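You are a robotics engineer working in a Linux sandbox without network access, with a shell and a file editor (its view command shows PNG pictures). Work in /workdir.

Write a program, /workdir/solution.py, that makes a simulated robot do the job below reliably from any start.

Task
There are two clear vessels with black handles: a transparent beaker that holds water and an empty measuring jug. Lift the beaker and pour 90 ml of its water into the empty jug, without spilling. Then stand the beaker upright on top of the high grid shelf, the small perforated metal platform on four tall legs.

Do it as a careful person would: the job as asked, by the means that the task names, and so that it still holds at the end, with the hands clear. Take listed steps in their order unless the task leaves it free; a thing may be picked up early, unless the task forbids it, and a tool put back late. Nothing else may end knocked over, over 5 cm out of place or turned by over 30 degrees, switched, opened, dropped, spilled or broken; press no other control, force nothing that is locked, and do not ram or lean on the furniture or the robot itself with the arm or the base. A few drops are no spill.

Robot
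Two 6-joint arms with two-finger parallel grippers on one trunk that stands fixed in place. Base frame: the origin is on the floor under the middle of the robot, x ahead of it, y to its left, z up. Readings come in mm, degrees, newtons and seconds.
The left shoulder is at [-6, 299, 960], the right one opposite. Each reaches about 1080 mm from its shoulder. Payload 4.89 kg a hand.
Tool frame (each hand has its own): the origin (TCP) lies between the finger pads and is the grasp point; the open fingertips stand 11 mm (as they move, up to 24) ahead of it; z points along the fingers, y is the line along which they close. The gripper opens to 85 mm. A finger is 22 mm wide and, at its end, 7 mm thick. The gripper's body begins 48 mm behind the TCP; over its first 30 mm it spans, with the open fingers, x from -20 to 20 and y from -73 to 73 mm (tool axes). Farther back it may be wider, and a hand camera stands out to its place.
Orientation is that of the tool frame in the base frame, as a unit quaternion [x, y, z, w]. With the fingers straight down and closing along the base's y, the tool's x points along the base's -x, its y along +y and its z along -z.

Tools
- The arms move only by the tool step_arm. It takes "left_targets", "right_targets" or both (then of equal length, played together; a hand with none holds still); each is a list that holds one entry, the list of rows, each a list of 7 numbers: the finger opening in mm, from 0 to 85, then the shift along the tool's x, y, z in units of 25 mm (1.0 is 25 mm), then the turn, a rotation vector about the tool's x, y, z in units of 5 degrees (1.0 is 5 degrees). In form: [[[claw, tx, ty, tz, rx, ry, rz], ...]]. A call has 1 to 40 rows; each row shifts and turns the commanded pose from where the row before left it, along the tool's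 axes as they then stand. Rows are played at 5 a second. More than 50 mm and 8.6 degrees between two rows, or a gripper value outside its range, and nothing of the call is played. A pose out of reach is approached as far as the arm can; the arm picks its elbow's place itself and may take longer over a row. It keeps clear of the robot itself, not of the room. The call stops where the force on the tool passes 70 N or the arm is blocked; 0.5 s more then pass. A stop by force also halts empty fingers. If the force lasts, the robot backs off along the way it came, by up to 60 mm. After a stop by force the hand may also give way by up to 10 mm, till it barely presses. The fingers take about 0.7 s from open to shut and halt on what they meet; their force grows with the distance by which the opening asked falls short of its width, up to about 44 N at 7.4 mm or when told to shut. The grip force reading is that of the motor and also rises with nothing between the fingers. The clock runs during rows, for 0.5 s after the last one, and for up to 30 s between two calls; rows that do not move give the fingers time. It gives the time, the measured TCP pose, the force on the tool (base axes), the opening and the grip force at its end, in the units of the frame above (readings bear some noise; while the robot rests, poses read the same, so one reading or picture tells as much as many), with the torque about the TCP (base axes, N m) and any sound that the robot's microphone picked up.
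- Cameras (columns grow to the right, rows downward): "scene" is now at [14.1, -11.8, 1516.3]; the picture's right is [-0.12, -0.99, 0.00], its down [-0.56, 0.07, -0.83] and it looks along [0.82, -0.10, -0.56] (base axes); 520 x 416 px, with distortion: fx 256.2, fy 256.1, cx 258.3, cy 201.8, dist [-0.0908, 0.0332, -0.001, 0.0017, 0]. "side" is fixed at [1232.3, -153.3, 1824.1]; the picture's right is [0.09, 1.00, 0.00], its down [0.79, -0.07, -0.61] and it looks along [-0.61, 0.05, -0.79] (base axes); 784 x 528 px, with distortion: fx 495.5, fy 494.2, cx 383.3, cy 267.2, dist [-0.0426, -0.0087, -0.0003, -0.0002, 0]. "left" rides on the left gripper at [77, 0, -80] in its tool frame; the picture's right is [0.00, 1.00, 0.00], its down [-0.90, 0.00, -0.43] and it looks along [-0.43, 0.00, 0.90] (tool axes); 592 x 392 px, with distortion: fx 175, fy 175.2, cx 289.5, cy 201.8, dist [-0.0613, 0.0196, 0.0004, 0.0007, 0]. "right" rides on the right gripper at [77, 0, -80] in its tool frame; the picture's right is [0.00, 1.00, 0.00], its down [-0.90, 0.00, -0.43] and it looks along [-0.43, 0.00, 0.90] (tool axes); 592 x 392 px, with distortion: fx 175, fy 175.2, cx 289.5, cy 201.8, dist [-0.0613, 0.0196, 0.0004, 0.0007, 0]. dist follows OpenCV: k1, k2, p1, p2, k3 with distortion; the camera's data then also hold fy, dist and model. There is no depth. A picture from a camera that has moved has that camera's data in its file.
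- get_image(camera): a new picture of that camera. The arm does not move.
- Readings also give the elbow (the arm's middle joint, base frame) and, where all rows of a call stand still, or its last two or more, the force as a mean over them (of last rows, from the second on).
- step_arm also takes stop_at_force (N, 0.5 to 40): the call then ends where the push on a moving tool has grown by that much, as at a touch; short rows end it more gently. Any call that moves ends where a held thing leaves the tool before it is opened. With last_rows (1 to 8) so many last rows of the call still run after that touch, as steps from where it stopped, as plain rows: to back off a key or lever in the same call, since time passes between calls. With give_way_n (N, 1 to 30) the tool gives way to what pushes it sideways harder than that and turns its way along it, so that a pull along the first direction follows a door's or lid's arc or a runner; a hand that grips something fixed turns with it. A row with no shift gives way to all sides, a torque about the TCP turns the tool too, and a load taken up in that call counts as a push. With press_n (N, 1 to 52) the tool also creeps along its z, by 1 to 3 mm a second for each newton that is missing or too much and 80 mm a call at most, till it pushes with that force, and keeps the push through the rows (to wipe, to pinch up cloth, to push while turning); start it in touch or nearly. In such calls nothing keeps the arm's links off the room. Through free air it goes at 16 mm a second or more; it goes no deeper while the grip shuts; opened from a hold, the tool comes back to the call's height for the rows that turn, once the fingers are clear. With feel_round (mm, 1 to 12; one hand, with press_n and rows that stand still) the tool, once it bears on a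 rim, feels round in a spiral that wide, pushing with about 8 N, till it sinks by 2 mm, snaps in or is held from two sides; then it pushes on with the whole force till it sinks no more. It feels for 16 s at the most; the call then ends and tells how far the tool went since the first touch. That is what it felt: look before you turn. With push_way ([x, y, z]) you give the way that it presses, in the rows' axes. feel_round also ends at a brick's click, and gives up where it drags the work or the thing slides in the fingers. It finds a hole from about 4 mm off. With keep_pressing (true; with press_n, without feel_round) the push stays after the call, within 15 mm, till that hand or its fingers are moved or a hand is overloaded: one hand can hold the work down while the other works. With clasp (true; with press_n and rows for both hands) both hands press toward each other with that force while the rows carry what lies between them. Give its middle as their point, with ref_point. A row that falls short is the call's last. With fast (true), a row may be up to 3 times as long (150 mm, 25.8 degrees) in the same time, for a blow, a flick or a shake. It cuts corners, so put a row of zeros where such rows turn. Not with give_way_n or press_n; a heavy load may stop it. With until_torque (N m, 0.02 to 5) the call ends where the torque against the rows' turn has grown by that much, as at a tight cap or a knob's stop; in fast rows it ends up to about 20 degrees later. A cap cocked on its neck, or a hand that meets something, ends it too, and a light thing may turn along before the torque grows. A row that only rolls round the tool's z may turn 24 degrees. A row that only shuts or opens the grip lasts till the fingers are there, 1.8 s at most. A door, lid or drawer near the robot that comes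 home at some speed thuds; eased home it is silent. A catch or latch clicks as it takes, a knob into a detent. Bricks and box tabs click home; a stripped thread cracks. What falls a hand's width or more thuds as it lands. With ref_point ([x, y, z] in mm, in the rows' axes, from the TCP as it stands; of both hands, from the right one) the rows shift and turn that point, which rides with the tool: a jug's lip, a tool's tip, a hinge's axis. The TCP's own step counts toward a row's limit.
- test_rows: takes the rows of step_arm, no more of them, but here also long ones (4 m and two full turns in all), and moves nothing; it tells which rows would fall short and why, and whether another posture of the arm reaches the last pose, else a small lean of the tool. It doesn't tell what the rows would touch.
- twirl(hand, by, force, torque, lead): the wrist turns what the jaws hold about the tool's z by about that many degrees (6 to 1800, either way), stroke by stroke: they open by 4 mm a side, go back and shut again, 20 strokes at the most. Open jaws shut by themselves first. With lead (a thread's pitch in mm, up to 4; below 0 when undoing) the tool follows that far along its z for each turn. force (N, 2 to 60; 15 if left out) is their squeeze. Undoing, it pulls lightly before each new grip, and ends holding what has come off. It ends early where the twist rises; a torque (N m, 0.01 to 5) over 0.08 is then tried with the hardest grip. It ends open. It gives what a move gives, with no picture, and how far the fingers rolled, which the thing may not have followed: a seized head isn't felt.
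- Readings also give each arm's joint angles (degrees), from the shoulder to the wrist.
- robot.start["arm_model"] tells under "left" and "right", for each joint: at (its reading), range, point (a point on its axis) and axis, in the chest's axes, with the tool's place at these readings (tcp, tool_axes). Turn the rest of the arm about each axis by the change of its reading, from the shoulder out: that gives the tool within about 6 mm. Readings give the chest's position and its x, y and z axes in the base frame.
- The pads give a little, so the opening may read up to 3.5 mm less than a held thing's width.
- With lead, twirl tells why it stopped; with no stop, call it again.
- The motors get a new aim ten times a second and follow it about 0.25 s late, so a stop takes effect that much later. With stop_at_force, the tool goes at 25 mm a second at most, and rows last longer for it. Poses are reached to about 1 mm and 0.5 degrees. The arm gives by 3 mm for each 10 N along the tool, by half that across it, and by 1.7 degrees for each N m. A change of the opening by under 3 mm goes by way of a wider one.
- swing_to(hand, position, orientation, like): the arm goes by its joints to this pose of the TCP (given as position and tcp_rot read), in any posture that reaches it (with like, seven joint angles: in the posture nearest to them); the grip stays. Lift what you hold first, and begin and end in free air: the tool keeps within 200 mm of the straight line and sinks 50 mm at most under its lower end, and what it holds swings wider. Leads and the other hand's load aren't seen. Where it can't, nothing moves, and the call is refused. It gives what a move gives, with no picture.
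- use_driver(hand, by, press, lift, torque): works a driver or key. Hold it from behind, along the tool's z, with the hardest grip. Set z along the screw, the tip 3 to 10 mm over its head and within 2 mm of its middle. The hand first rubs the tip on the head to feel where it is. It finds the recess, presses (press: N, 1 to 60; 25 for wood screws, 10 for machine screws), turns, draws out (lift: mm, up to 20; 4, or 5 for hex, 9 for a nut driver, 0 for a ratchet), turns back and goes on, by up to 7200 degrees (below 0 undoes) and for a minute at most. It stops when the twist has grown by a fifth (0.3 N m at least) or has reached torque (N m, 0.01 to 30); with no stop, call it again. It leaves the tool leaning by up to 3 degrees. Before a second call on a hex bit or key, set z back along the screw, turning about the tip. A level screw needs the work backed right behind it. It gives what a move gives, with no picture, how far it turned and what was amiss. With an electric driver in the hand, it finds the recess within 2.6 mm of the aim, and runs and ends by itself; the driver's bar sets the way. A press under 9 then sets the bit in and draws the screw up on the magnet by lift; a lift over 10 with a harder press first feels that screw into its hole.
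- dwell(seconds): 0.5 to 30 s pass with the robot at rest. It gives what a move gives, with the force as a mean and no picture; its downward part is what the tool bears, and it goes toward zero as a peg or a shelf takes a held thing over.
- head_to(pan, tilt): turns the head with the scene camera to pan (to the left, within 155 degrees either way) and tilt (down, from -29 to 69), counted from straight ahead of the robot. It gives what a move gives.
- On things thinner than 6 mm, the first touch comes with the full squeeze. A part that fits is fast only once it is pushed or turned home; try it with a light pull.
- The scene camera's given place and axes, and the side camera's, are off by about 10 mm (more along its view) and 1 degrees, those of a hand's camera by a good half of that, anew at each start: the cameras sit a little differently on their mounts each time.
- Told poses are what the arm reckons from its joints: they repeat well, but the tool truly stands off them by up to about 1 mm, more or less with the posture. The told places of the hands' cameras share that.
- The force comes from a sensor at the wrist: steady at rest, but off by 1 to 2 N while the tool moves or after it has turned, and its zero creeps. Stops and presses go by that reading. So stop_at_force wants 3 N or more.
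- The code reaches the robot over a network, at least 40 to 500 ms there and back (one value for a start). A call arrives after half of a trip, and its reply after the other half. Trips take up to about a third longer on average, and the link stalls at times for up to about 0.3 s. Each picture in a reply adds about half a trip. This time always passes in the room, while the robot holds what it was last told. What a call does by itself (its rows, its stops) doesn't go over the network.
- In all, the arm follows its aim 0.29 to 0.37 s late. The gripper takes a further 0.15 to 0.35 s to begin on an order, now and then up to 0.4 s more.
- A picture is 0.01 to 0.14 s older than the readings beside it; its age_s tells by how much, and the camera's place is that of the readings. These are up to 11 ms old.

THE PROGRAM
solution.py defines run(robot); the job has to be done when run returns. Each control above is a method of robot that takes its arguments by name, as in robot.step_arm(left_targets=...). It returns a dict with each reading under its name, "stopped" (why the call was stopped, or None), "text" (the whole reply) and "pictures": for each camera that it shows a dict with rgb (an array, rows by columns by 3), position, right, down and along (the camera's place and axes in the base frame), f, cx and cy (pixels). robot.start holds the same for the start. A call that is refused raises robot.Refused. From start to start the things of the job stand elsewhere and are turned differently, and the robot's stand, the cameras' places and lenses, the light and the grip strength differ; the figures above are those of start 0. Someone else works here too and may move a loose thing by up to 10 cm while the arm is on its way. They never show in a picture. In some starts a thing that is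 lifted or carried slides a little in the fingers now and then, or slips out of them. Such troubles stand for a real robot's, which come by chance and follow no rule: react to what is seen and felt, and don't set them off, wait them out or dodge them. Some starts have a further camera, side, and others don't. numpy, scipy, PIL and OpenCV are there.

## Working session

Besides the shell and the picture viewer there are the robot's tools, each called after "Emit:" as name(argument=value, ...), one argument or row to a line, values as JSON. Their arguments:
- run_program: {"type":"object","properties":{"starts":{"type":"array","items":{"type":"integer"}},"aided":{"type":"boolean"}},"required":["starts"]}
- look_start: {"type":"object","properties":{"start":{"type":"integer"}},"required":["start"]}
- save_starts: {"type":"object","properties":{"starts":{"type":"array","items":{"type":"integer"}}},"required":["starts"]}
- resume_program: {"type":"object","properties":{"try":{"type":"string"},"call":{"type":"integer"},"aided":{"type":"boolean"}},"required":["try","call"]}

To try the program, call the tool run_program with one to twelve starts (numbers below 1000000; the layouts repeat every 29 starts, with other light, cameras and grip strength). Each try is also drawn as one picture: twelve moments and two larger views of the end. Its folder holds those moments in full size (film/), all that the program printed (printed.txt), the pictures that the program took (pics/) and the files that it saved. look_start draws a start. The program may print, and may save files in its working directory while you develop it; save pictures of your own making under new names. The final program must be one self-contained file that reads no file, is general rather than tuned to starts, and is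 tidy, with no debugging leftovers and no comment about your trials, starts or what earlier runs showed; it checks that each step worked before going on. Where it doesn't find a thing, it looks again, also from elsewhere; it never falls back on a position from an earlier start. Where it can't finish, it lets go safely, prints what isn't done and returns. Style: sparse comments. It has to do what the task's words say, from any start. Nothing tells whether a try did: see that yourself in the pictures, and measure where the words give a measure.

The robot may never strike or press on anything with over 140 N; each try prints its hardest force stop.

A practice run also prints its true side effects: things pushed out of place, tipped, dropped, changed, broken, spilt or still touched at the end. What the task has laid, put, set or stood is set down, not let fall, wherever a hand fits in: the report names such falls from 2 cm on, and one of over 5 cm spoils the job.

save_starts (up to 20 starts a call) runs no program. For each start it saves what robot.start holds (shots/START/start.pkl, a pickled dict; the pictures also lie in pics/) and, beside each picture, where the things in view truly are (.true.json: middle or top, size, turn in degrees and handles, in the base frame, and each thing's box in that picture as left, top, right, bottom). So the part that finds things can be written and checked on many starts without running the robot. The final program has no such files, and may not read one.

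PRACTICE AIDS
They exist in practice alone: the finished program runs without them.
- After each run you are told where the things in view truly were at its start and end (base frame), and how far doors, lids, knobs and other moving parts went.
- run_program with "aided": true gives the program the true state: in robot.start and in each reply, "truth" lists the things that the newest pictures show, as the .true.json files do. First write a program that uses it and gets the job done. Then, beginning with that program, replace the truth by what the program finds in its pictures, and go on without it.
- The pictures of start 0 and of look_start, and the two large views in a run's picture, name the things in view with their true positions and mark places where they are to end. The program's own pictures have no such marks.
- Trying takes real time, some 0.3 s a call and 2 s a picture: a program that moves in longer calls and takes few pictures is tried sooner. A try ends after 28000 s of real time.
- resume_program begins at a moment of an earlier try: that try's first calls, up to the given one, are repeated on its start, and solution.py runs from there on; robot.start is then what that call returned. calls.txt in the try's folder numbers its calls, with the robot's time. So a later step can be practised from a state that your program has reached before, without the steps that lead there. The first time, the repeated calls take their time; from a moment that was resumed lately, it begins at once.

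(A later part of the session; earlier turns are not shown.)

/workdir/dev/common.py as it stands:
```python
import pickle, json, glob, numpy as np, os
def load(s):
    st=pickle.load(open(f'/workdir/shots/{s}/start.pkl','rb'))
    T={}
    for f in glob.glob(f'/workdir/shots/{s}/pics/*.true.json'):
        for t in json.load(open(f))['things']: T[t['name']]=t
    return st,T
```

```bash
cd /workdir && cat src/d_job.py
```

```text
# ---------------------------------------------------------------- the job

class Job:
    def __init__(self, robot):
        self.arms = Arms(robot)
        self.cameras = Cameras(self.arms)
        self.table = self.shelf = self.jug = self.beaker = None
        self.beaker_views = []
        self.hold = None  # the tool's pose in the beaker's frame, while it is held
        self.at_first = self.at_most = None  # the beaker's water: as seen at first, and a bound on what is left
        self.poured = 0.0
        self.pouring_done = self.standing_done = False

    # Moving

    def held(self):
        return chain(self.arms.pose(HOLDER), inverse(self.hold))

    def check_fingers(self):
        if self.hold is not None and self.arms.width(HOLDER) < 8:
            place, axes = self.held()
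            over_shelf = np.linalg.norm((place - self.shelf[0])[:2]) < SHELF_HALF
            self.beaker = np.r_[place[:2], self.shelf[0][2] if over_shelf else self.table], axes
            self.hold = None
            raise Dropped("The beaker slipped out of the fingers.")

    def follow(self, paths):
        stopped = self.arms.follow(paths)
        self.check_fingers()
        if stopped:
            self.arms.wait(1.0)
            self.check_fingers()
            raise Trouble(stopped)
        if any(apart(self.arms.pose(hand), path[-1])[0] > 10 for hand, path in paths.items()):
            raise Trouble("an arm fell short of its aim")

    def move(self, hand, goal, *pace):
        self.follow(self.arms.straight({hand: goal}, *pace))

    def raised(self, hand, pose):
        """A tool pose, lifted till the hand and the wrist are above the other things on the bench."""
        angles = self.arms.angles_for(hand, pose)
        if angles is None:
            return pose
        balls = self.arms.linkage[hand].balls(angles, from_wrist=True)
        over_jug = np.maximum(190 - np.linalg.norm(balls[:, :2] - self.jug[0][:2], axis=1), 0) if self.jug else 0
        return shifted(pose, max(0, self.table + CLUTTER - (balls[:, 2] - balls[:, 3] + over_jug).min()) * UP)

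    def bulk(self, hand, pose):
        """Spheres that cover an arm and its load at a tool pose, or None if it can't be there."""
        angles = self.arms.angles_for(hand, pose)
        if angles is None:
            return None
        load = [vessel_balls(chain(pose, inverse(self.hold)))] if hand == HOLDER and self.hold is not None else []
        return np.vstack([self.arms.linkage[hand].balls(angles)] + load)

    def room(self, hand, pose, other=None):
        """How far an arm would be from the things of the job and from the other arm."""
        balls = self.bulk(hand, pose)
        if balls is None:
            return -np.inf
        if other is None:
            name = HANDS[1 - HANDS.index(hand)]
            other = self.arms.linkage[name].balls(self.arms.angles(name))
            if name == HOLDER and self.hold is not None:
                other = np.vstack([other, vessel_balls(self.held())])
        standing = [vessel for vessel in (self.jug, self.beaker if self.hold is None else None) if vessel]
        posts = sum(map(vessel_posts, standing), [np.r_[self.shelf[0], 1.42 * SHELF_HALF]])
        return min(gap_to_posts(balls, posts), gap_to_balls(balls, other))

    def route(self, hand, goal):
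        """The corners of a free way to a pose, or None."""
        here = self.arms.pose(hand)
        needed = min(15, self.room(hand, here) - 3, max(5, self.room(hand, goal) - 3))
        top = max(here[0][2], goal[0][2])
        for height in (None, top, top + 80):
            corners = [shifted(pose, (height - pose[0][2]) * UP) for pose in (here, goal) if height] + [goal]
            if all(self.room(hand, pose) > needed for a, b in zip([here] + corners, corners)
                   for pose in between(a, b, np.linspace(1, 0, 2 + int(apart(a, b)[0] / 50), endpoint=False))):
                return corners
        return None

    def travel(self, hand, goal):
        corners = self.route(hand, goal)
        if corners is None:
            raise Trouble(f"there is no free way for the {hand} arm")
        for corner in corners:
            self.move(hand, corner, *((22, 4) if hand == HOLDER and self.hold is not None else ()))

    def rest_watcher(self):
        self.travel(WATCHER, camera_at(*WATCHER_REST))

    def headings(self, hand, place, offset=0):
        """Headings for a hand, beginning with the one that points away from its shoulder."""
        outward = bearing(place - self.arms.linkage[hand].points[0]) + offset
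        return outward + np.array(sorted(range(-70, 71, 10), key=abs))

    # Looking

    def survey(self, shift):
        views = []
        for place, heading, pitch, roll in SURVEY:
            place = np.add(place, shift)
            self.follow(self.arms.straight({"left": camera_at(place, heading, pitch, roll),
                                            "right": camera_at(place * [1, -1, 1], -heading, pitch, -roll)}))
            views += [self.cameras.look(hand) for hand in HANDS]
        self.cameras.calibrate(views)
        return views

    def look_from(self, hand, place, heading, pitch, offsets):
        """Views from those of some offsets that the hand can get to."""
        views = []
        for offset in offsets:
            pose = self.raised(hand, camera_at(place + turn(UP, heading) @ offset, heading, pitch))
            if self.route(hand, pose):
                self.travel(hand, pose)
                views.append(self.cameras.look(hand))
        return views

    def look_closely(self, hand, place, heading):
        """Finds a vessel near a place; gives its pose or None, and the views."""
        offsets = (-250, 0, 280), (-200, 80, 210), (-200, -80, 210), (-150, 0, 220)
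        views = self.look_from(hand, place, heading, 18, offsets)
        if len(views) < 3:
            return None, views
        if self.beaker is None:
            self.cameras.calibrate(views)
        for pose in find_vessels(views, place + HANDLE[2] * UP, (200, 200, 90), 0.1):
            pose = fit(views, pose, vessel_outline, (3, 3, 3, 0, 0, 3))
            each = [support([view], pose, vessel_outline) for view in views]
            if min(each) > 0.08 and np.mean(each) > 0.12 and np.linalg.norm(pose[0] - place) < 180:
                return pose, views
        return None, views

    def locate(self, place):
        for heading in self.headings(HOLDER, place, -10)[[0, 5, 6]]:
            pose, views = self.look_closely(HOLDER, place, heading)
            if pose:
                return pose, views
        return None, []

    def find_things(self):
        for shift in ((0, 0, 0), (60, 40, 40), (-20, 120, 10)):
            views = self.survey(shift)
            self.table = self.cameras.table_height()
            middle = np.array([775, 0, self.table])
            self.shelf = find_shelf(views, middle + 200 * UP, (375, 700, 100))
            if self.shelf is None:
                continue
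            self.rest_watcher()
            found = []
            for guess in find_vessels(views, middle + 80 * UP, (375, 700, 110), 0.01)[:4]:
                pose, close = self.locate(placed(guess, HANDLE_X / 3 * X))
                if pose and all(apart(pose, other)[0] > 80 for _, _, other, _ in found):
                    found.append((*wetness(close, pose), pose, close))
                if len(found) == 2:
                    dry, wet = sorted(found, key=lambda item: item[0])
                    self.jug = dry[2]
                    sureness, self.at_first, self.beaker, self.beaker_views = wet
                    self.at_most = max(self.at_first, WANTED_ML) + (15 if sureness > 0.6 else 90)
                    return
            self.travel(HOLDER, camera_at(*SURVEY[0]))
        raise Trouble("the shelf and the two vessels were not all found")

    def find_beaker(self):
        pose, self.beaker_views = self.locate(self.beaker[0])
        if pose is None or apart(pose, self.jug)[0] < 60:
            raise Trouble("the beaker was not found standing")
        self.beaker = pose

    # Taking the beaker

    def choose_grasp(self):
        """The fingers come at the handle from the side, which keeps the beaker in their camera's view."""
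        for pitch, heading in product((42, 37, 32), (63, -63)):
            grasp = backed((HANDLE, tool_axes(heading, pitch)), 5)
            pose = chain(self.beaker, grasp)
            sweep = [self.bulk(HOLDER, stage) for stage in (backed(pose, 160), pose, shifted(pose, 50 * UP))]
            if all(balls is not None and gap_to_posts(balls, vessel_posts(self.jug)) > 5 for balls in sweep):
                return grasp
        raise Trouble("the beaker's handle is out of reach")

    def approach(self, grasp):
        """Goes up to the handle by sight; False if the beaker is no longer where it was."""
        views = list(self.beaker_views)
        self.travel(HOLDER, shifted(backed(chain(self.beaker, grasp), 150), 30 * UP))
        for distance in (100, 50, 0):
            views.append(self.cameras.look(HOLDER))
            pose = fit(views, self.beaker, vessel_outline, (4, 4, 4, 0, 0, 4))
            if support(views[-1:], pose, handle_outline) < 0.15:
                return False
            self.beaker = pose
            if distance:
                self.move(HOLDER, backed(chain(pose, grasp), distance), 15)
        return not self.arms.follow(self.arms.straight({HOLDER: chain(self.beaker, grasp)}, 5), stop_at_force=6)

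    def let_go(self):
        """Opens, and sinks a little as it leaves, since the bridge of the handle is over one finger."""
        self.arms.grip(HOLDER, 28)
        self.hold = None
        clear = shifted(backed(self.arms.pose(HOLDER), 50), -8 * UP)
        self.move(HOLDER, clear, 7)
        self.arms.opening[HOLDER] = OPENING
        self.move(HOLDER, shifted(clear, around(-80, bearing(clear[1][:, 2]), 80)), 25)

    def check_hold(self):
        """Measures how the beaker sits in the fingers; tells whether it has slid."""
        for _ in range(3):
            self.check_fingers()
            view = self.cameras.look(HOLDER)
            pose = find_held(view, self.held())
            if pose:
                moved = np.array(apart(pose, self.held()))
                if (moved > (2, 1)).any():
                    self.hold = chain(inverse(pose), view.tool)
                return (moved > (4, 2.5)).any()
            self.move(HOLDER, shifted(self.arms.pose(HOLDER), 15 * UP), 5)
        raise Trouble("the beaker can't be made out in the fingers")

    def take(self):
        for _ in range(4):
            if self.approach(self.choose_grasp()):
                self.arms.grip(HOLDER, 0)
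                if abs(self.arms.width(HOLDER) - 2 * HANDLE_RADIUS) < 4:
                    self.hold = chain(inverse(self.beaker), self.arms.pose(HOLDER))
                    return
            self.let_go()
            self.find_beaker()
        raise Trouble("the handle was not grasped")

    def carrying_tool(self, upright):
        """The beaker is carried leaning a little, since its weight then twists it less in the fingers."""
        position, axes = chain(upright, self.hold)
        return self.raised(HOLDER, (position, axes @ turn(Y, 15)))

    def lift(self):
        inward = bearing(self.arms.linkage[HOLDER].points[0] - self.beaker[0])
        self.move(HOLDER, shifted(self.arms.pose(HOLDER), around(4, inward, 60)), 8)
        self.check_hold()
        self.move(HOLDER, shifted(self.arms.pose(HOLDER), around(25, inward, 45)), 10)
        self.move(HOLDER, self.carrying_tool(shifted(self.beaker, around(140, inward, 170))), 14, 2.5)
        self.check_hold()

    # Pouring

    def pouring_tool(self, heading, tilt):
        return self.raised(HOLDER, chain(pouring_pose(self.jug, heading, tilt), self.hold))

    def waiting_tool(self, heading):
        return self.carrying_tool((self.jug[0] + around(-175, heading, 235), turn(UP, heading)))

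    def watching_tool(self, facing):
        return camera_at(self.jug[0] + around(-195, facing, 150), facing, 14)

    def pouring_plans(self):
        """Headings for the spout and for the watching camera that both arms can manage, the easiest first."""
        def stages(heading):
            return [self.waiting_tool(heading)] + [self.pouring_tool(heading, tilt) for tilt in (20, 45, 70)]

        def fold(heading):
            return max(wrist_fold(self.arms.angles_for(HOLDER, pose)) for pose in stages(heading))

        for heading in sorted(self.headings(HOLDER, self.jug[0], -1.3 * bearing(self.hold[1][:, 2])), key=fold):
            sweep = [self.bulk(HOLDER, pose) for pose in stages(heading)]
            if all(balls is not None for balls in sweep):
                for facing in self.headings(WATCHER, self.jug[0], 10):
                    handle_aside = abs(wrap(facing - bearing(self.jug[1][:, 0]))) > 30
                    if handle_aside and self.room(WATCHER, self.watching_tool(facing), np.vstack(sweep)) > 18:
                        yield heading, facing

    def set_up(self):
        """Finds the jug afresh and brings the beaker and the watching camera to it."""
        misses = 0
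        for _ in range(6):
            plans = list(islice(self.pouring_plans(), 1 + 2 * misses))
            if not plans:
                raise Trouble("the jug is out of reach")
            heading, facing = plans[-1]
            self.travel(HOLDER, self.waiting_tool(heading))
            self.check_hold()
            pose, views = self.look_closely(WATCHER, self.jug[0], facing)
            if pose and apart(pose, self.jug)[0] < 20:
                self.jug = pose
                self.travel(WATCHER, self.watching_tool(facing))
                views.append(self.cameras.look(WATCHER))
                self.jug = fit(views, pose, vessel_outline, (2, 2, 2, 0, 0, 2), blurs=(0.7, 0.7))
                clearness = support(views[-1:], self.jug, vessel_outline)
                if clearness > 0.12:
                    return heading, clearness
            if pose is None or apart(pose, self.jug)[0] < 20:
                misses += 1
            self.jug = pose or self.jug
            self.rest_watcher()
        raise Trouble("the jug was not found again")

    def tilt_to(self, heading, tilt, rate):
        """Tilts about the lip; what is out of place is mended on the way."""
        now = tilt_of(self.held())
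        off = chain(inverse(self.pouring_tool(heading, now)), self.arms.pose(HOLDER))
        shares = eased(3 + int(max(abs(tilt - now) / rate, *np.divide(apart(off, HOME), (8, 2)))))
        self.follow({HOLDER: [chain(self.pouring_tool(heading, now + share * (tilt - now)), rest)
                              for share, rest in zip(shares, between(off, HOME, shares))]})

    def dose(self, heading, amount):
        """Tilts till that much runs out, and back; gives how much the beaker should have kept."""
        aim = tilt_keeping(self.at_most - amount)
        self.tilt_to(heading, aim, 1.8)
        self.arms.wait(3.0)
        kept = min(self.at_most, volume_kept(tilt_of(self.held())))
        self.tilt_to(heading, aim - 8, 3)
        self.arms.wait(1.0)
        return kept

    def reckon(self, line, kept, slid):
        """Updates both volumes from the jug's waterline and from what the last tilt should have kept."""
        before = self.poured
        if kept is not None:
            self.poured += max(0, (self.at_most if before else self.at_first) - kept)
        belief = line - 0.003 * np.abs(volume_at(LEVELS) - self.poured)
        if belief.max() > 0.3:
            self.poured = volume_at(LEVELS[belief.argmax()])
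        if kept is not None:
            self.at_most = self.at_most - (self.poured - before) if slid else kept

    def pour_doses(self, heading, clearness):
        """False if the jug was moved before it had its fill."""
        kept = None
        self.tilt_to(heading, min(20, tilt_keeping(self.at_most) - 8), 3)
        for _ in range(40):
            slid = self.check_hold()
            view = self.cameras.look(WATCHER)
            in_place = support([view], self.jug, vessel_outline) > 0.6 * clearness
            self.reckon(waterline(view, self.jug) * in_place, kept, slid)
            kept, missing = None, WANTED_ML - self.poured
            tilt, ready = tilt_of(self.held()), tilt_keeping(self.at_most) - 8
            if not in_place or missing < 3.5 or self.at_most < 3:
                self.tilt_to(heading, min(20, tilt), 3)
                return in_place
            if slid:
                self.tilt_to(heading, min(tilt, ready), 3)
            elif tilt < ready - 6:
                self.tilt_to(heading, min(tilt + 30, ready), 3)
            else:
                kept = self.dose(heading, min(55, missing + 1 if missing < 20 else missing - 10))
        raise Trouble("the pouring did not come to an end")

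    def pour(self):
        for _ in range(4):
            heading, clearness = self.set_up()
            self.pouring_done = self.pour_doses(heading, clearness)
            self.move(HOLDER, self.waiting_tool(heading), 15, 3)
            if self.pouring_done:
                return
            self.rest_watcher()
        raise Trouble("the jug did not stay in its place")

    # Setting down

    def check_shelf(self):
        for side in (60, 120):
            views = self.look_from(WATCHER, self.shelf[0], 0, 45, ((-150, side, 260), (-90, 0, 230), (-150, -side, 260)))
            shelf = find_shelf(views, self.shelf[0], (200, 200, 40)) if len(views) > 1 else None
            self.rest_watcher()
            if shelf:
                self.shelf = shelf
                return
        raise Trouble("the shelf was not found again")

    def shelf_spot(self):
        for heading in self.headings(HOLDER, self.shelf[0], -10) - bearing(self.hold[1][:, 2]):
            spot = self.shelf[0], turn(UP, heading)
            stages = chain(spot, self.hold), self.carrying_tool(shifted(spot, 70 * UP))
            if all(self.bulk(HOLDER, stage) is not None for stage in stages):
                return spot
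        raise Trouble("the shelf is out of reach")

    def lower(self, spot):
        """Goes down slowly; True if the beaker came to bear at the height of the spot."""
        below = chain(shifted(spot, -12 * UP), self.hold)
        down = between(self.arms.pose(HOLDER), below, np.linspace(0, 1, 32)[1:] ** 0.7)
        return self.arms.follow({HOLDER: down}, stop_at_force=4) and self.held()[0][2] - spot[0][2] < 7

    def set_down(self, spot):
        self.travel(HOLDER, self.carrying_tool(shifted(spot, 70 * UP)))
        for _ in range(5):
            self.check_hold()
            self.move(HOLDER, chain(shifted(spot, 25 * UP), self.hold), 8, 2)
            if self.check_hold():
                continue
            bearing_on = self.lower(spot)
            self.check_hold()
            if bearing_on and abs(self.held()[0][2] - spot[0][2]) < 10 and lean_of(self.held()) < 6:
                self.beaker = self.held()
                return self.let_go()
            self.move(HOLDER, shifted(self.arms.pose(HOLDER), 25 * UP), 6)
        raise Trouble("the beaker could not be set down squarely")

    def work(self):
        self.find_things()
        for _ in range(4):
            try:
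                self.take()
                self.lift()
                if not self.pouring_done:
                    self.pour()
                    self.check_shelf()
                self.check_hold()
                self.set_down(self.shelf_spot())
            except Dropped as trouble:
                print(trouble)
                self.let_go()
                self.rest_watcher()
            self.find_beaker()
            if self.pouring_done and (np.abs(placed(inverse(self.shelf), self.beaker[0])) < (35, 35, 12)).all():
                self.standing_done = True
                return
        raise Trouble("the beaker kept slipping")

    def put_away(self):
        """Rights the beaker and stands it, by touch alone, on the shelf or else where it was taken from."""
        position, axes = self.held()
        self.move(HOLDER, self.carrying_tool((position + 40 * UP, turn(UP, bearing(axes[:, 1]) - 90))), 10, 3)
        self.rest_watcher()
        for spot in (self.shelf_spot(), self.beaker):
            above = chain(shifted(spot, 60 * UP), self.hold)
            if self.route(HOLDER, above):
                self.travel(HOLDER, above)
                if self.lower(spot):
                    return self.let_go()
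                self.move(HOLDER, above, 10)


def run(robot):
    job = Job(robot)
    for step in (job.work, job.put_away):
        try:
            step()
        except (Trouble, robot.Refused) as trouble:
            print("Stopped:", trouble)
        if job.hold is None:
            break
    print(f"The jug holds about {job.poured:.0f} ml.")
    if abs(job.poured - WANTED_ML) > 8:
        print(f"Not done: pouring {WANTED_ML:.0f} ml into the jug.")
    if not job.standing_done:
        print("Not done: standing the beaker on the shelf.")
```

```bash
cd /workdir && cat dev/tail.py && cat dev/L.py && cat dev/p.sh && cat dev/ed.py && cat mk.sh
```

```text
# ---- development logging
import pickle, sys, traceback, time
np.set_printoptions(precision=1, suppress=True, linewidth=200)
_run = run
def _f(x):
    if isinstance(x, tuple) and len(x) == 2 and getattr(x[1], 'shape', 0) == (3, 3):
        return f"<{x[0]} yaw {bearing(x[1][:, 0]):.1f} lean {lean_of(x):.1f}>"
    if isinstance(x, (tuple, list)): return '[' + ', '.join(map(_f, x)) + ']' if not (x and isinstance(x[0], View)) else f'{len(x)}v'
    if isinstance(x, (float, np.floating)): return f'{x:.2f}'
    if isinstance(x, np.ndarray) and x.size > 20: return f'peak {x.max():.2f} {volume_at(LEVELS[x.argmax()]):.1f}ml'
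    if isinstance(x, (View, Job, Cameras)) or callable(x): return ''
    return str(x)
def run(robot):
    log, T, S = [], {}, {}
    look = Cameras.look
    class Spy:
        Refused = robot.Refused
        def __getattr__(s, k): return getattr(robot, k)
        def get_image(s, camera):
            r = robot.get_image(camera=camera)
            for t in r.get('truth', []):
                o = T.get(t['name']); T[t['name']] = t; k = 'centre' if 'centre' in t else 'top'
                if o and np.linalg.norm(np.subtract(o[k], t[k])) > 3 and ('beaker' not in t['name'] or S['job'].hold is None): print(f"#{len(log)} MOVED {t['name']} {o[k]} {o['yaw']} -> {t[k]} {t['yaw']}")
            r['truth'] = list(T.values()); job = S['job']
            st = {k: v for k, v in job.arms.reading.items() if k != 'pictures'}
            st['job'] = {k: v for k, v in job.__dict__.items() if k in ('shelf', 'jug', 'beaker', 'hold', 'poured')}
            st['mounts'] = job.cameras.mounts.copy()
            log.append((f'{len(log)}_' + sys._getframe(2).f_code.co_name, camera, r, st))
            return r
    def trace(owner, name, when=lambda: True):
        f = owner[name] if isinstance(owner, dict) else getattr(owner, name)
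        def g(*a, **k):
            if name == '__init__': S['job'] = a[0]
            r = f(*a, **k); job = S['job']
            if name == 'support' and sys._getframe(1).f_code.co_name not in ('approach', 'pour_doses', 'set_up'): return r
            extra = ''
            p = r if name == 'find_held' else r[0] if name == 'look_closely' else None
            if p:
                for t in T.values():
                    if t['name'] in ('transparent beaker', 'cloudy measuring jug'):
                        e = placed(p, [-12, 0, 55]) - t['centre']
                        if np.linalg.norm(e) < 80: extra = f" ERR {e} yaw {t['yaw']} tilt {t['tilt']}"
            if name == 'look_closely' and p: extra += ' ' + _f([support([v], p, vessel_outline) for v in r[1]])
            if name == 'find_held' and p:
                h = chain(inverse(p), a[0].tool); z = h[1][:, 2]
                extra += f' red {support(a[:1], p, vessel_outline, "red"):.2f} tcp {turn(UP, -bearing(z)) @ (h[0] - HANDLE_X * X)} psi {bearing(z):.0f} pitch {-np.degrees(np.arcsin(z[2])):.1f} moved {_f(apart(p, job.held()))} w {job.arms.width(HOLDER)}'; a = ()
            if name == 'reckon': extra = f' poured {job.poured:.1f} at_most {job.at_most:.1f}'
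            if name == 'calibrate': extra = str(job.cameras.mounts.ravel())
            if name == 'support': a = (sys._getframe(1).f_code.co_name,)
            if name == 'follow':
                e = [apart(job.arms.pose(h), p[-1]) for h, p in a[1].items()]
                if not r and np.max(e) < 5: return r
                a = (e, job.arms.reading['left_wrist_force']); r = r and r[:60]
            print(f"{job.arms.reading['t']:.0f}s #{len(log)} {name}{_f(a)} -> {_f(r)}{extra}")
            return r
        owner.__setitem__(name, g) if isinstance(owner, dict) else setattr(owner, name, g)
    for n in ('__init__', 'look_closely', 'approach', 'set_up', 'reckon', 'let_go'): trace(Job, n)
    for n in ('find_vessels', 'find_shelf', 'find_held', 'wetness', 'support'): trace(globals(), n)
    trace(Cameras, 'calibrate'); trace(Arms, 'follow')
    try: _run(Spy())
    except Exception: print(traceback.format_exc())
    finally:
        pickle.dump(log, open('log.pkl', 'wb')); job = S['job']
        print('\t' * 1950); print(job.poured, job.pouring_done, job.standing_done)
# dev loader: sources + logged runs
import pickle,glob,os,sys,time
for f in sorted(glob.glob('/workdir/src/*.py')): exec(compile(open(f).read(),f,'exec'))
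np.set_printoptions(precision=2,suppress=True,linewidth=200)
class Fake:
    def __init__(s): s.robot=s
    def get_image(s,camera): return s.r
    def pose(s,h): return np.array(s.st[h+'_position'],float),Rotation.from_quat(s.st[h+'_tcp_rot']).as_matrix()
    def width(s,h): return s.st[h+'_width']
def true_pose(t):
    R=turn(UP,t['yaw']); return np.array(t['centre'])+R@[12,0,-55],R
LEARN=('pre150','pre100','pre50','w0','w1','w2','w3','e0','e2','b130','b55')
def load(run):
    F=Fake(); C=Cameras(F); V=[]; C.mounts=np.load(f'/workdir/dev/cache/{run}.npy')
    for tag,cam,r,st in pickle.load(open(f'/workdir/runs/{run}/log.pkl','rb')):
        F.r,F.st=r,st; v=C.look(cam); v.tag=tag; v.st=st; v.truth={t['name']:t for t in r.get('truth',[])}; V.append(v)
    return V,C
def pick(V,tags,hand=None): return [v for t in tags.split(',') for v in V if v.tag==t and (hand is None or v.hand[0]==hand)]
def err(p,t): return np.r_[p[0]-t[0],rotation_vector(t[1].T@p[1])].round(1)
def draw(v,pose,outline,size=420,extra=(),pad=15):
    S=outline(placed(inverse(pose),v.pose[0])); P=np.vstack([s[2] for s in S]+([around(42,np.arange(0,360,30),0)] if outline is vessel_outline else []))
    uv=v.project(placed(pose,P)); c=(uv.min(0)+uv.max(0))/2; h=min(250,(uv.max(0)-uv.min(0)).max()/2+pad); k=size/(2*h)
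    M=np.float32([[-k,0,size/2+k*c[0]],[0,-k,size/2+k*c[1]]])
    im=cv2.warpAffine(np.ascontiguousarray(v.rgb[...,::-1]),M,(size,size),flags=cv2.INTER_CUBIC)
    for col,P in [({'dark':(0,255,0),'line':(255,0,0),'red':(255,255,0),'grey':(0,0,255)}.get(s[0],(255,0,255)),s[2][s[4]>0]) for s in S]+[((255,0,255),e) for e in extra]:
        W=placed(pose,P)
        if len(W):
            for q in v.project(W)[v.shows(W)]: cv2.circle(im,tuple(int(x*16) for x in M@np.r_[q,1]),16,col,-1,cv2.LINE_AA,4)
    cv2.putText(im,v.hand[0]+' '+v.tag,(3,13),0,.45,(0,255,255),1)
    return im
def sheet(ims,cols,out='/workdir/dev/m.png'):
    ims=list(ims)
    while len(ims)%cols: ims.append(np.zeros_like(ims[0]))
    cv2.imwrite(out,np.vstack([np.hstack(ims[i:i+cols]) for i in range(0,len(ims),cols)]))
RUNS=['006_start%d'%s for s in (0,1,3,5,11,13)]
BEAKER,JUG,SHELF='transparent beaker','cloudy measuring jug','high grid shelf'
def sup(*a): return [round(float(support(*a,k)),2) for k in (None,'dark','line','red')]
def plot(x,curves,title='',w=300,h=170,lim=1):
    im=np.full((h,w,3),255,np.uint8); fx=lambda t:(t-x[0])/(x[-1]-x[0])*w
    for g in range(0,200,10): cv2.line(im,(int(fx(g)),0),(int(fx(g)),h),(200,200,200))
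    cv2.line(im,(0,h//2),(w,h//2),(200,200,200)); cv2.rectangle(im,(0,0),(w,h),(0,0,0))
    for c,col in zip(curves,[(255,0,0),(0,0,255),(200,200,0),(0,160,255),(0,0,0)]):
        cv2.polylines(im,[np.int32(np.c_[fx(x),h/2*(1-c/lim)]*16)],False,col,1,cv2.LINE_AA,4)
    cv2.putText(im,title,(3,12),0,.4,(0,0,0)); return im
def load2(run):
    F=Fake(); C=Cameras(F); V=[]
    for tag,cam,r,st in pickle.load(open(f'/workdir/runs/{run}/log.pkl','rb')):
        F.r,F.st=r,st; v=C.look(cam); v.tag=tag; v.st=st; v.job=st['job']; v.truth={t['name']:t for t in r.get('truth',[])}; V.append(v)
    if 'mounts' in st: C.mounts=st['mounts']
    else: C.calibrate([v for v in V if v.job['beaker'] is None])
    for v in V: v.remount(C.mounts[HANDS.index(v.hand)])
    return V,C
def cloud(C,tol=1.5):
    out=[]
    for a, b, rays_a, rays_b in C.pairs:
        rays_a, rays_b, base = rays_a @ a.pose[1].T, rays_b @ b.pose[1].T, b.pose[0] - a.pose[0]
        normal = np.cross(rays_a, rays_b)
        reach = (np.cross(base, rays_b) * normal).sum(1) / (normal ** 2).sum(1)
        good = (np.abs(unit(normal) @ base) < tol) & (reach > 150) & (reach < 700)&(np.linalg.norm(normal,axis=1)>0.15)
        out.append((a.pose[0]+reach[:,None]*rays_a)[good])
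    return np.vstack(out)
tr -d '\t' < /workdir/runs/$1/printed.txt | grep -v 'measuring cup' | grep -E "${2:-.}" | cut -c1-${3:-230}
def sub(f,a,b):
    f='/workdir/src/'+f if '/' not in f else f
    s=open(f).read(); assert s.count(a)==1,(f,a,s.count(a)); open(f,'w').write(s.replace(a,b))
def span(f,a,b,new):
    f='/workdir/src/'+f if '/' not in f else f
    s=open(f).read(); assert s.count(a)==1,(a,s.count(a)); i=s.index(a); j=s.index(b,i) if b else len(s); open(f,'w').write(s[:i]+new+s[j:])
cd /workdir; cat src/a_head.py src/b_vision.py src/c_arm.py src/d_job.py $1 > solution.py; python3 -c "import solution"
```

```bash
cd /workdir && cat dev/ksim.py && cat dev/t2.py && ls runs && sh dev/p.sh 008_start3 | tail -70
```

```text
# kinematic rehearsal of the planning with perfect sight
import common, traceback, L
from L import *
import io, contextlib
def sim(s,seed,slide,move,verbose=False,fail=None):
    rng=np.random.default_rng(seed); st,T=common.load(s); off=T[BEAKER]['centre'][1]+131
    W=dict(jug=true_pose(T[JUG]),beaker=true_pose(T[BEAKER]),shelf=(np.array([631,-352+off,1041.]),np.eye(3)),hold=None,water=150.,t=0,n=0)
    lk={h:Linkage(st,h) for h in HANDS}; q={h:lk[h].home.copy() for h in HANDS}; wid=dict(left=85,right=85); M={}
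    def note(k,v):
        if v<M.get(k,(1e9,))[0]: M[k]=(round(float(v)),[f.name for f in traceback.extract_stack() if 'd_job' in f.filename and f.name not in('follow','move','travel')][-1])
    def beaker(): return chain(lk['left'].forward(q['left'])[0],inverse(W['hold'])) if W['hold'] else W['beaker']
    def reading():
        r={'stopped':None,'t':W['t']}
        for h in HANDS:
            p=lk[h].forward(q[h])[0]; r[h+'_position']=p[0]; r[h+'_tcp_rot']=Rotation.from_matrix(p[1]).as_quat(); r[h+'_width']=wid[h]; r[h+'_joint angles']=np.insert(q[h],2,0)
        return r
    class R:
        start=st
        class Refused(Exception): pass
        def dwell(s,seconds): W['t']+=seconds; return reading()
        def step_arm(s,stop_at_force=None,**k):
            rows={h:k[h+'_targets'][0] for h in HANDS if h+'_targets' in k}; P={h:lk[h].forward(q[h])[0] for h in rows}; W['t']+=1
            for i in range(len(next(iter(rows.values())))):
                W['t']+=.2
                for h in rows:
                    r=np.array(rows[h][i]); assert np.linalg.norm(r[1:4])<2 and np.linalg.norm(r[4:])<1.72
                    P[h]=chain(P[h],(r[1:4]*25,rotation(r[4:]*5))); a=lk[h].solve(P[h],q[h])
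                    if a is not None: note('rate',-np.abs(a-q[h]).max()); q[h]=a
                    else: note('short',-apart(P[h],lk[h].forward(q[h])[0])[0])
                    note('fold',90-wrist_fold(q[h])); note('elbow',q[h][2])
                    if h=='left' and r[0]==0 and not W['hold']: W['hold']=chain(inverse(W['beaker']),P[h])
                    if h=='left' and r[0]>0 and W['hold']: W['beaker']=beaker(); W['hold']=None
                    wid[h]=max(r[0],17.6)
                B={h:lk[h].balls(q[h]) for h in HANDS}
                note('shelf',gap_to_posts(np.vstack(list(B.values())),[np.r_[W['shelf'][0],100]]))
                if W['hold']:
                    B['left']=np.vstack([B['left'],vessel_balls(beaker())]); t=tilt_of(beaker())
                    if t>30 and volume_kept(t)<W['water']: W['water']=volume_kept(t); note('lip',970-placed(beaker(),LIP)[2])
                A=np.vstack(list(B.values()))
                note('arms',gap_to_balls(*B.values())); note('jug',gap_to_posts(A,vessel_posts(W['jug'])))
                for lo,hi in (((645,540+off,900),(765,1400,1050)),((545,570+off,860),(800,800,990)),((520,850+off,900),(700,950+off,1090))):
                    note('conv',(np.linalg.norm(A[:,:3]-np.clip(A[:,:3],lo,hi),axis=1)-A[:,3]).min())
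                if stop_at_force and W['hold'] and beaker()[0][2]<(1041 if beaker()[0][2]>1000 else 891): return {**reading(),'stopped':'touch'}
            return reading()
    class V: pass
    def look(self,hand): v=V(); v.tool=self.arms.pose(hand); v.hand=hand; return v
    def fv(views,middle,reach,least):
        if move and views[0].hand=='right' and not W.get('moved'):
            W['moved']=1
            while True:
                p=W['jug'][0]+around(rng.uniform(50,100),rng.uniform(0,360),0)
                if p[0]>570 and p[1]-off<330: break
            W['jug']=p,W['jug'][1]@turn(UP,rng.uniform(-25,25))
        return sorted([W['jug'],W['beaker']],key=lambda p:np.linalg.norm(p[0]-middle)*(least>.05))
    def fh(view,e):
        W['n']+=1
        if slide and W['n'] in slide:
            G=HANDLE+20*UP,turn(UP,bearing(W['hold'][1][:,2])); d,p,y=slide[W['n']]
            W['hold']=chain(inverse(chain(chain(G,(-d*UP,turn(Y,p)@turn(UP,y))),inverse(G))),W['hold'])
        return None if fail and W['n']>=fail else beaker()
    Cameras.look=look; Cameras.calibrate=lambda s,v:None; Cameras.table_height=lambda s:868.
    L.find_vessels=fv; L.find_held=fh; L.find_shelf=lambda *a:W['shelf']; L.fit=lambda v,p,*a,**k:p; L.support=lambda *a:.3
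    L.wetness=lambda v,p:(.8,150) if p is W['beaker'] else (.1,0); L.waterline=lambda v,p:.7*np.exp(-(volume_at(LEVELS)-150+W['water'])**2/50)*(W['water']<140)
    o=io.StringIO()
    with contextlib.redirect_stdout(o): run(R())
    print(s,W['jug'][0][:2].round(),f"{W['t']:.0f}s",' '.join(f'{k} {v[0]}'+(f'({v[1][:7]})' if k not in('lip',) else '') for k,v in sorted(M.items())),'|',o.getvalue().replace('\n',' ').replace('The jug holds about',''),flush=True)
SL={'0':None,'1':{1:(18,12,-12),3:(0,4,0),5:(3,6,-5)},'2':{4:(20,15,-15),7:(5,12,-5),10:(0,8,0)},'3':{1:(20,28,0)}}
if __name__=='__main__':
    for s in eval(sys.argv[1]): sim(s%29,s,SL[sys.argv[2]],int(sys.argv[3]),fail=int(sys.argv[4]) if len(sys.argv)>4 else None)
from L import *
rng=np.random.default_rng(int(sys.argv[1]))
D=pickle.load(open('cache/held.pkl','rb')); bad=0; cs=[]; t0=time.time()
for run,d,p in D:
    v=View.__new__(View); v.__dict__.update(d)
    G=(HANDLE,turn(UP,bearing(p[1].T@v.tool[1][:,2])))
    k=rng.choice([0,.3,.6,1,1,1])
    m=(k*rng.uniform([-6,-1,-25],[6,1,0]),rotation(k*rng.uniform([-2,-2,-18],[2,18,8])))
    e=chain(chain(chain(p,G),inverse(m)),inverse(G))
    q=find_held(v,e)
    if q is None: print(run,v.tag,'none'); continue
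    a=apart(q,p); c=support([v],q,vessel_outline,'red'); cs.append((c,*a))
    if a[0]>3 or a[1]>1.5: bad+=1; print(run,v.tag,k,np.round(a,1),round(c,3),sup([v],q,vessel_outline),sup([v],p,vessel_outline))
    d.clear()
cs=np.array(cs); print(len(D),bad,np.sort(cs[:,0])[:8],np.percentile(cs[:,1:],[50,90,99],axis=0),(time.time()-t0)/len(D))
003_start0
004_start2
004_start28
005_start10
006_start0
006_start1
006_start11
006_start13
006_start3
006_start5
007_start0
007_start13
007_start3
008_start27
008_start28
008_start3
008_start46
008_start53
008_start7
0s #0 __init__[, <<run_path>.run.<locals>.Spy object at 0x7f293a8592b0>] -> None
19s #12 calibrate[, 12v] -> None[-5.1  3.2  5.8  0.5  0.1  0.2  1.7 -3.5  4.6 -1.1  0.3 -1. ]
19s #12 find_shelf[12v, [ 775.     0.  1068.3], [375, 700, 100]] -> <[ 631.5 -350.4 1040.5] yaw 0.3 lean 0.0>
26s #12 find_vessels[12v, [775.    0.  948.3], [375, 700, 110], 0.01] -> [<[749.  274.5 858.7] yaw 179.3 lean 0.0>, <[ 938.3 -143.3  888.2] yaw -112.4 lean 0.0>, <[1254.5 -271.7  823.3] yaw 26.6 lean 0.0>]
43s #16 calibrate[, 4v] -> None[-4.3  4.9  5.6  0.6 -0.   0.2  2.2 -3.7  6.2 -1.1  0.3 -0.9]
43s #16 find_vessels[4v, [777.5 274.1 923.7], [200, 200, 90], 0.10] -> [<[749.1 274.6 859.5] yaw 179.5 lean 0.0>]
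43s #16 look_closely[, left, [777.5 274.1 858.7], -21.50] -> [<[749.1 274.6 859.6] yaw 179.5 lean 0.0>, 4v] ERR [-0.9  0.5 -0.4] yaw 180.0 tilt 0 [0.11, 0.16, 0.11, 0.21]
43s #16 wetness[4v, <[749.1 274.6 859.6] yaw 179.5 lean 0.0>] -> [0.09, 52.29]
56s #20 calibrate[, 4v] -> None[-4.4  4.7  5.6  0.6 -0.   0.2  2.4 -4.6  7.6 -1.1  0.3 -0.9]
56s #20 find_vessels[4v, [ 949.1 -116.9  953.2], [200, 200, 90], 0.10] -> [<[ 937.7 -142.1  890.4] yaw -113.7 lean 0.0>]
56s #20 look_closely[, left, [ 949.1 -116.9  888.2], -41.13] -> [<[ 937.7 -142.   890.4] yaw -113.7 lean 0.0>, 4v] ERR [-0.5 -0.  -0.6] yaw -113.0 tilt 0 [0.11, 0.22, 0.24, 0.21]
56s #20 wetness[4v, <[ 937.7 -142.   890.4] yaw -113.7 lean 0.0>] -> [0.79, 149.56]
64s #21 support[approach] -> 0.29
67s #22 support[approach] -> 0.31
70s #23 support[approach] -> 0.30
75s #23 approach[, <[-87.2  -3.3  68.3] yaw -117.0 lean 132.0>] -> True
80s #24 find_held[] -> <[ 933.3 -137.1  949. ] yaw -114.4 lean 2.6> ERR [-0.3 -0.2  0.2] yaw -113.0 tilt 2 red 0.26 tcp [-3.7 -0.8 67.7] psi 63 pitch 39.2 moved [3.92, 2.92] w 17.6
88s #25 find_held2v -> None
91s #26 find_held2v -> None
94s #27 find_held2v -> None
Stopped: the beaker can't be made out in the fingers
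108s #27 follow[[[67.01, 0.42]], [0.20, -0.20, -1.90]] -> stopped in row 3 (left hand): the force on the tool changed 
The jug holds about 0 ml.
Not done: pouring 90 ml into the jug.
Not done: standing the beaker on the shelf.
0.0 False False
```

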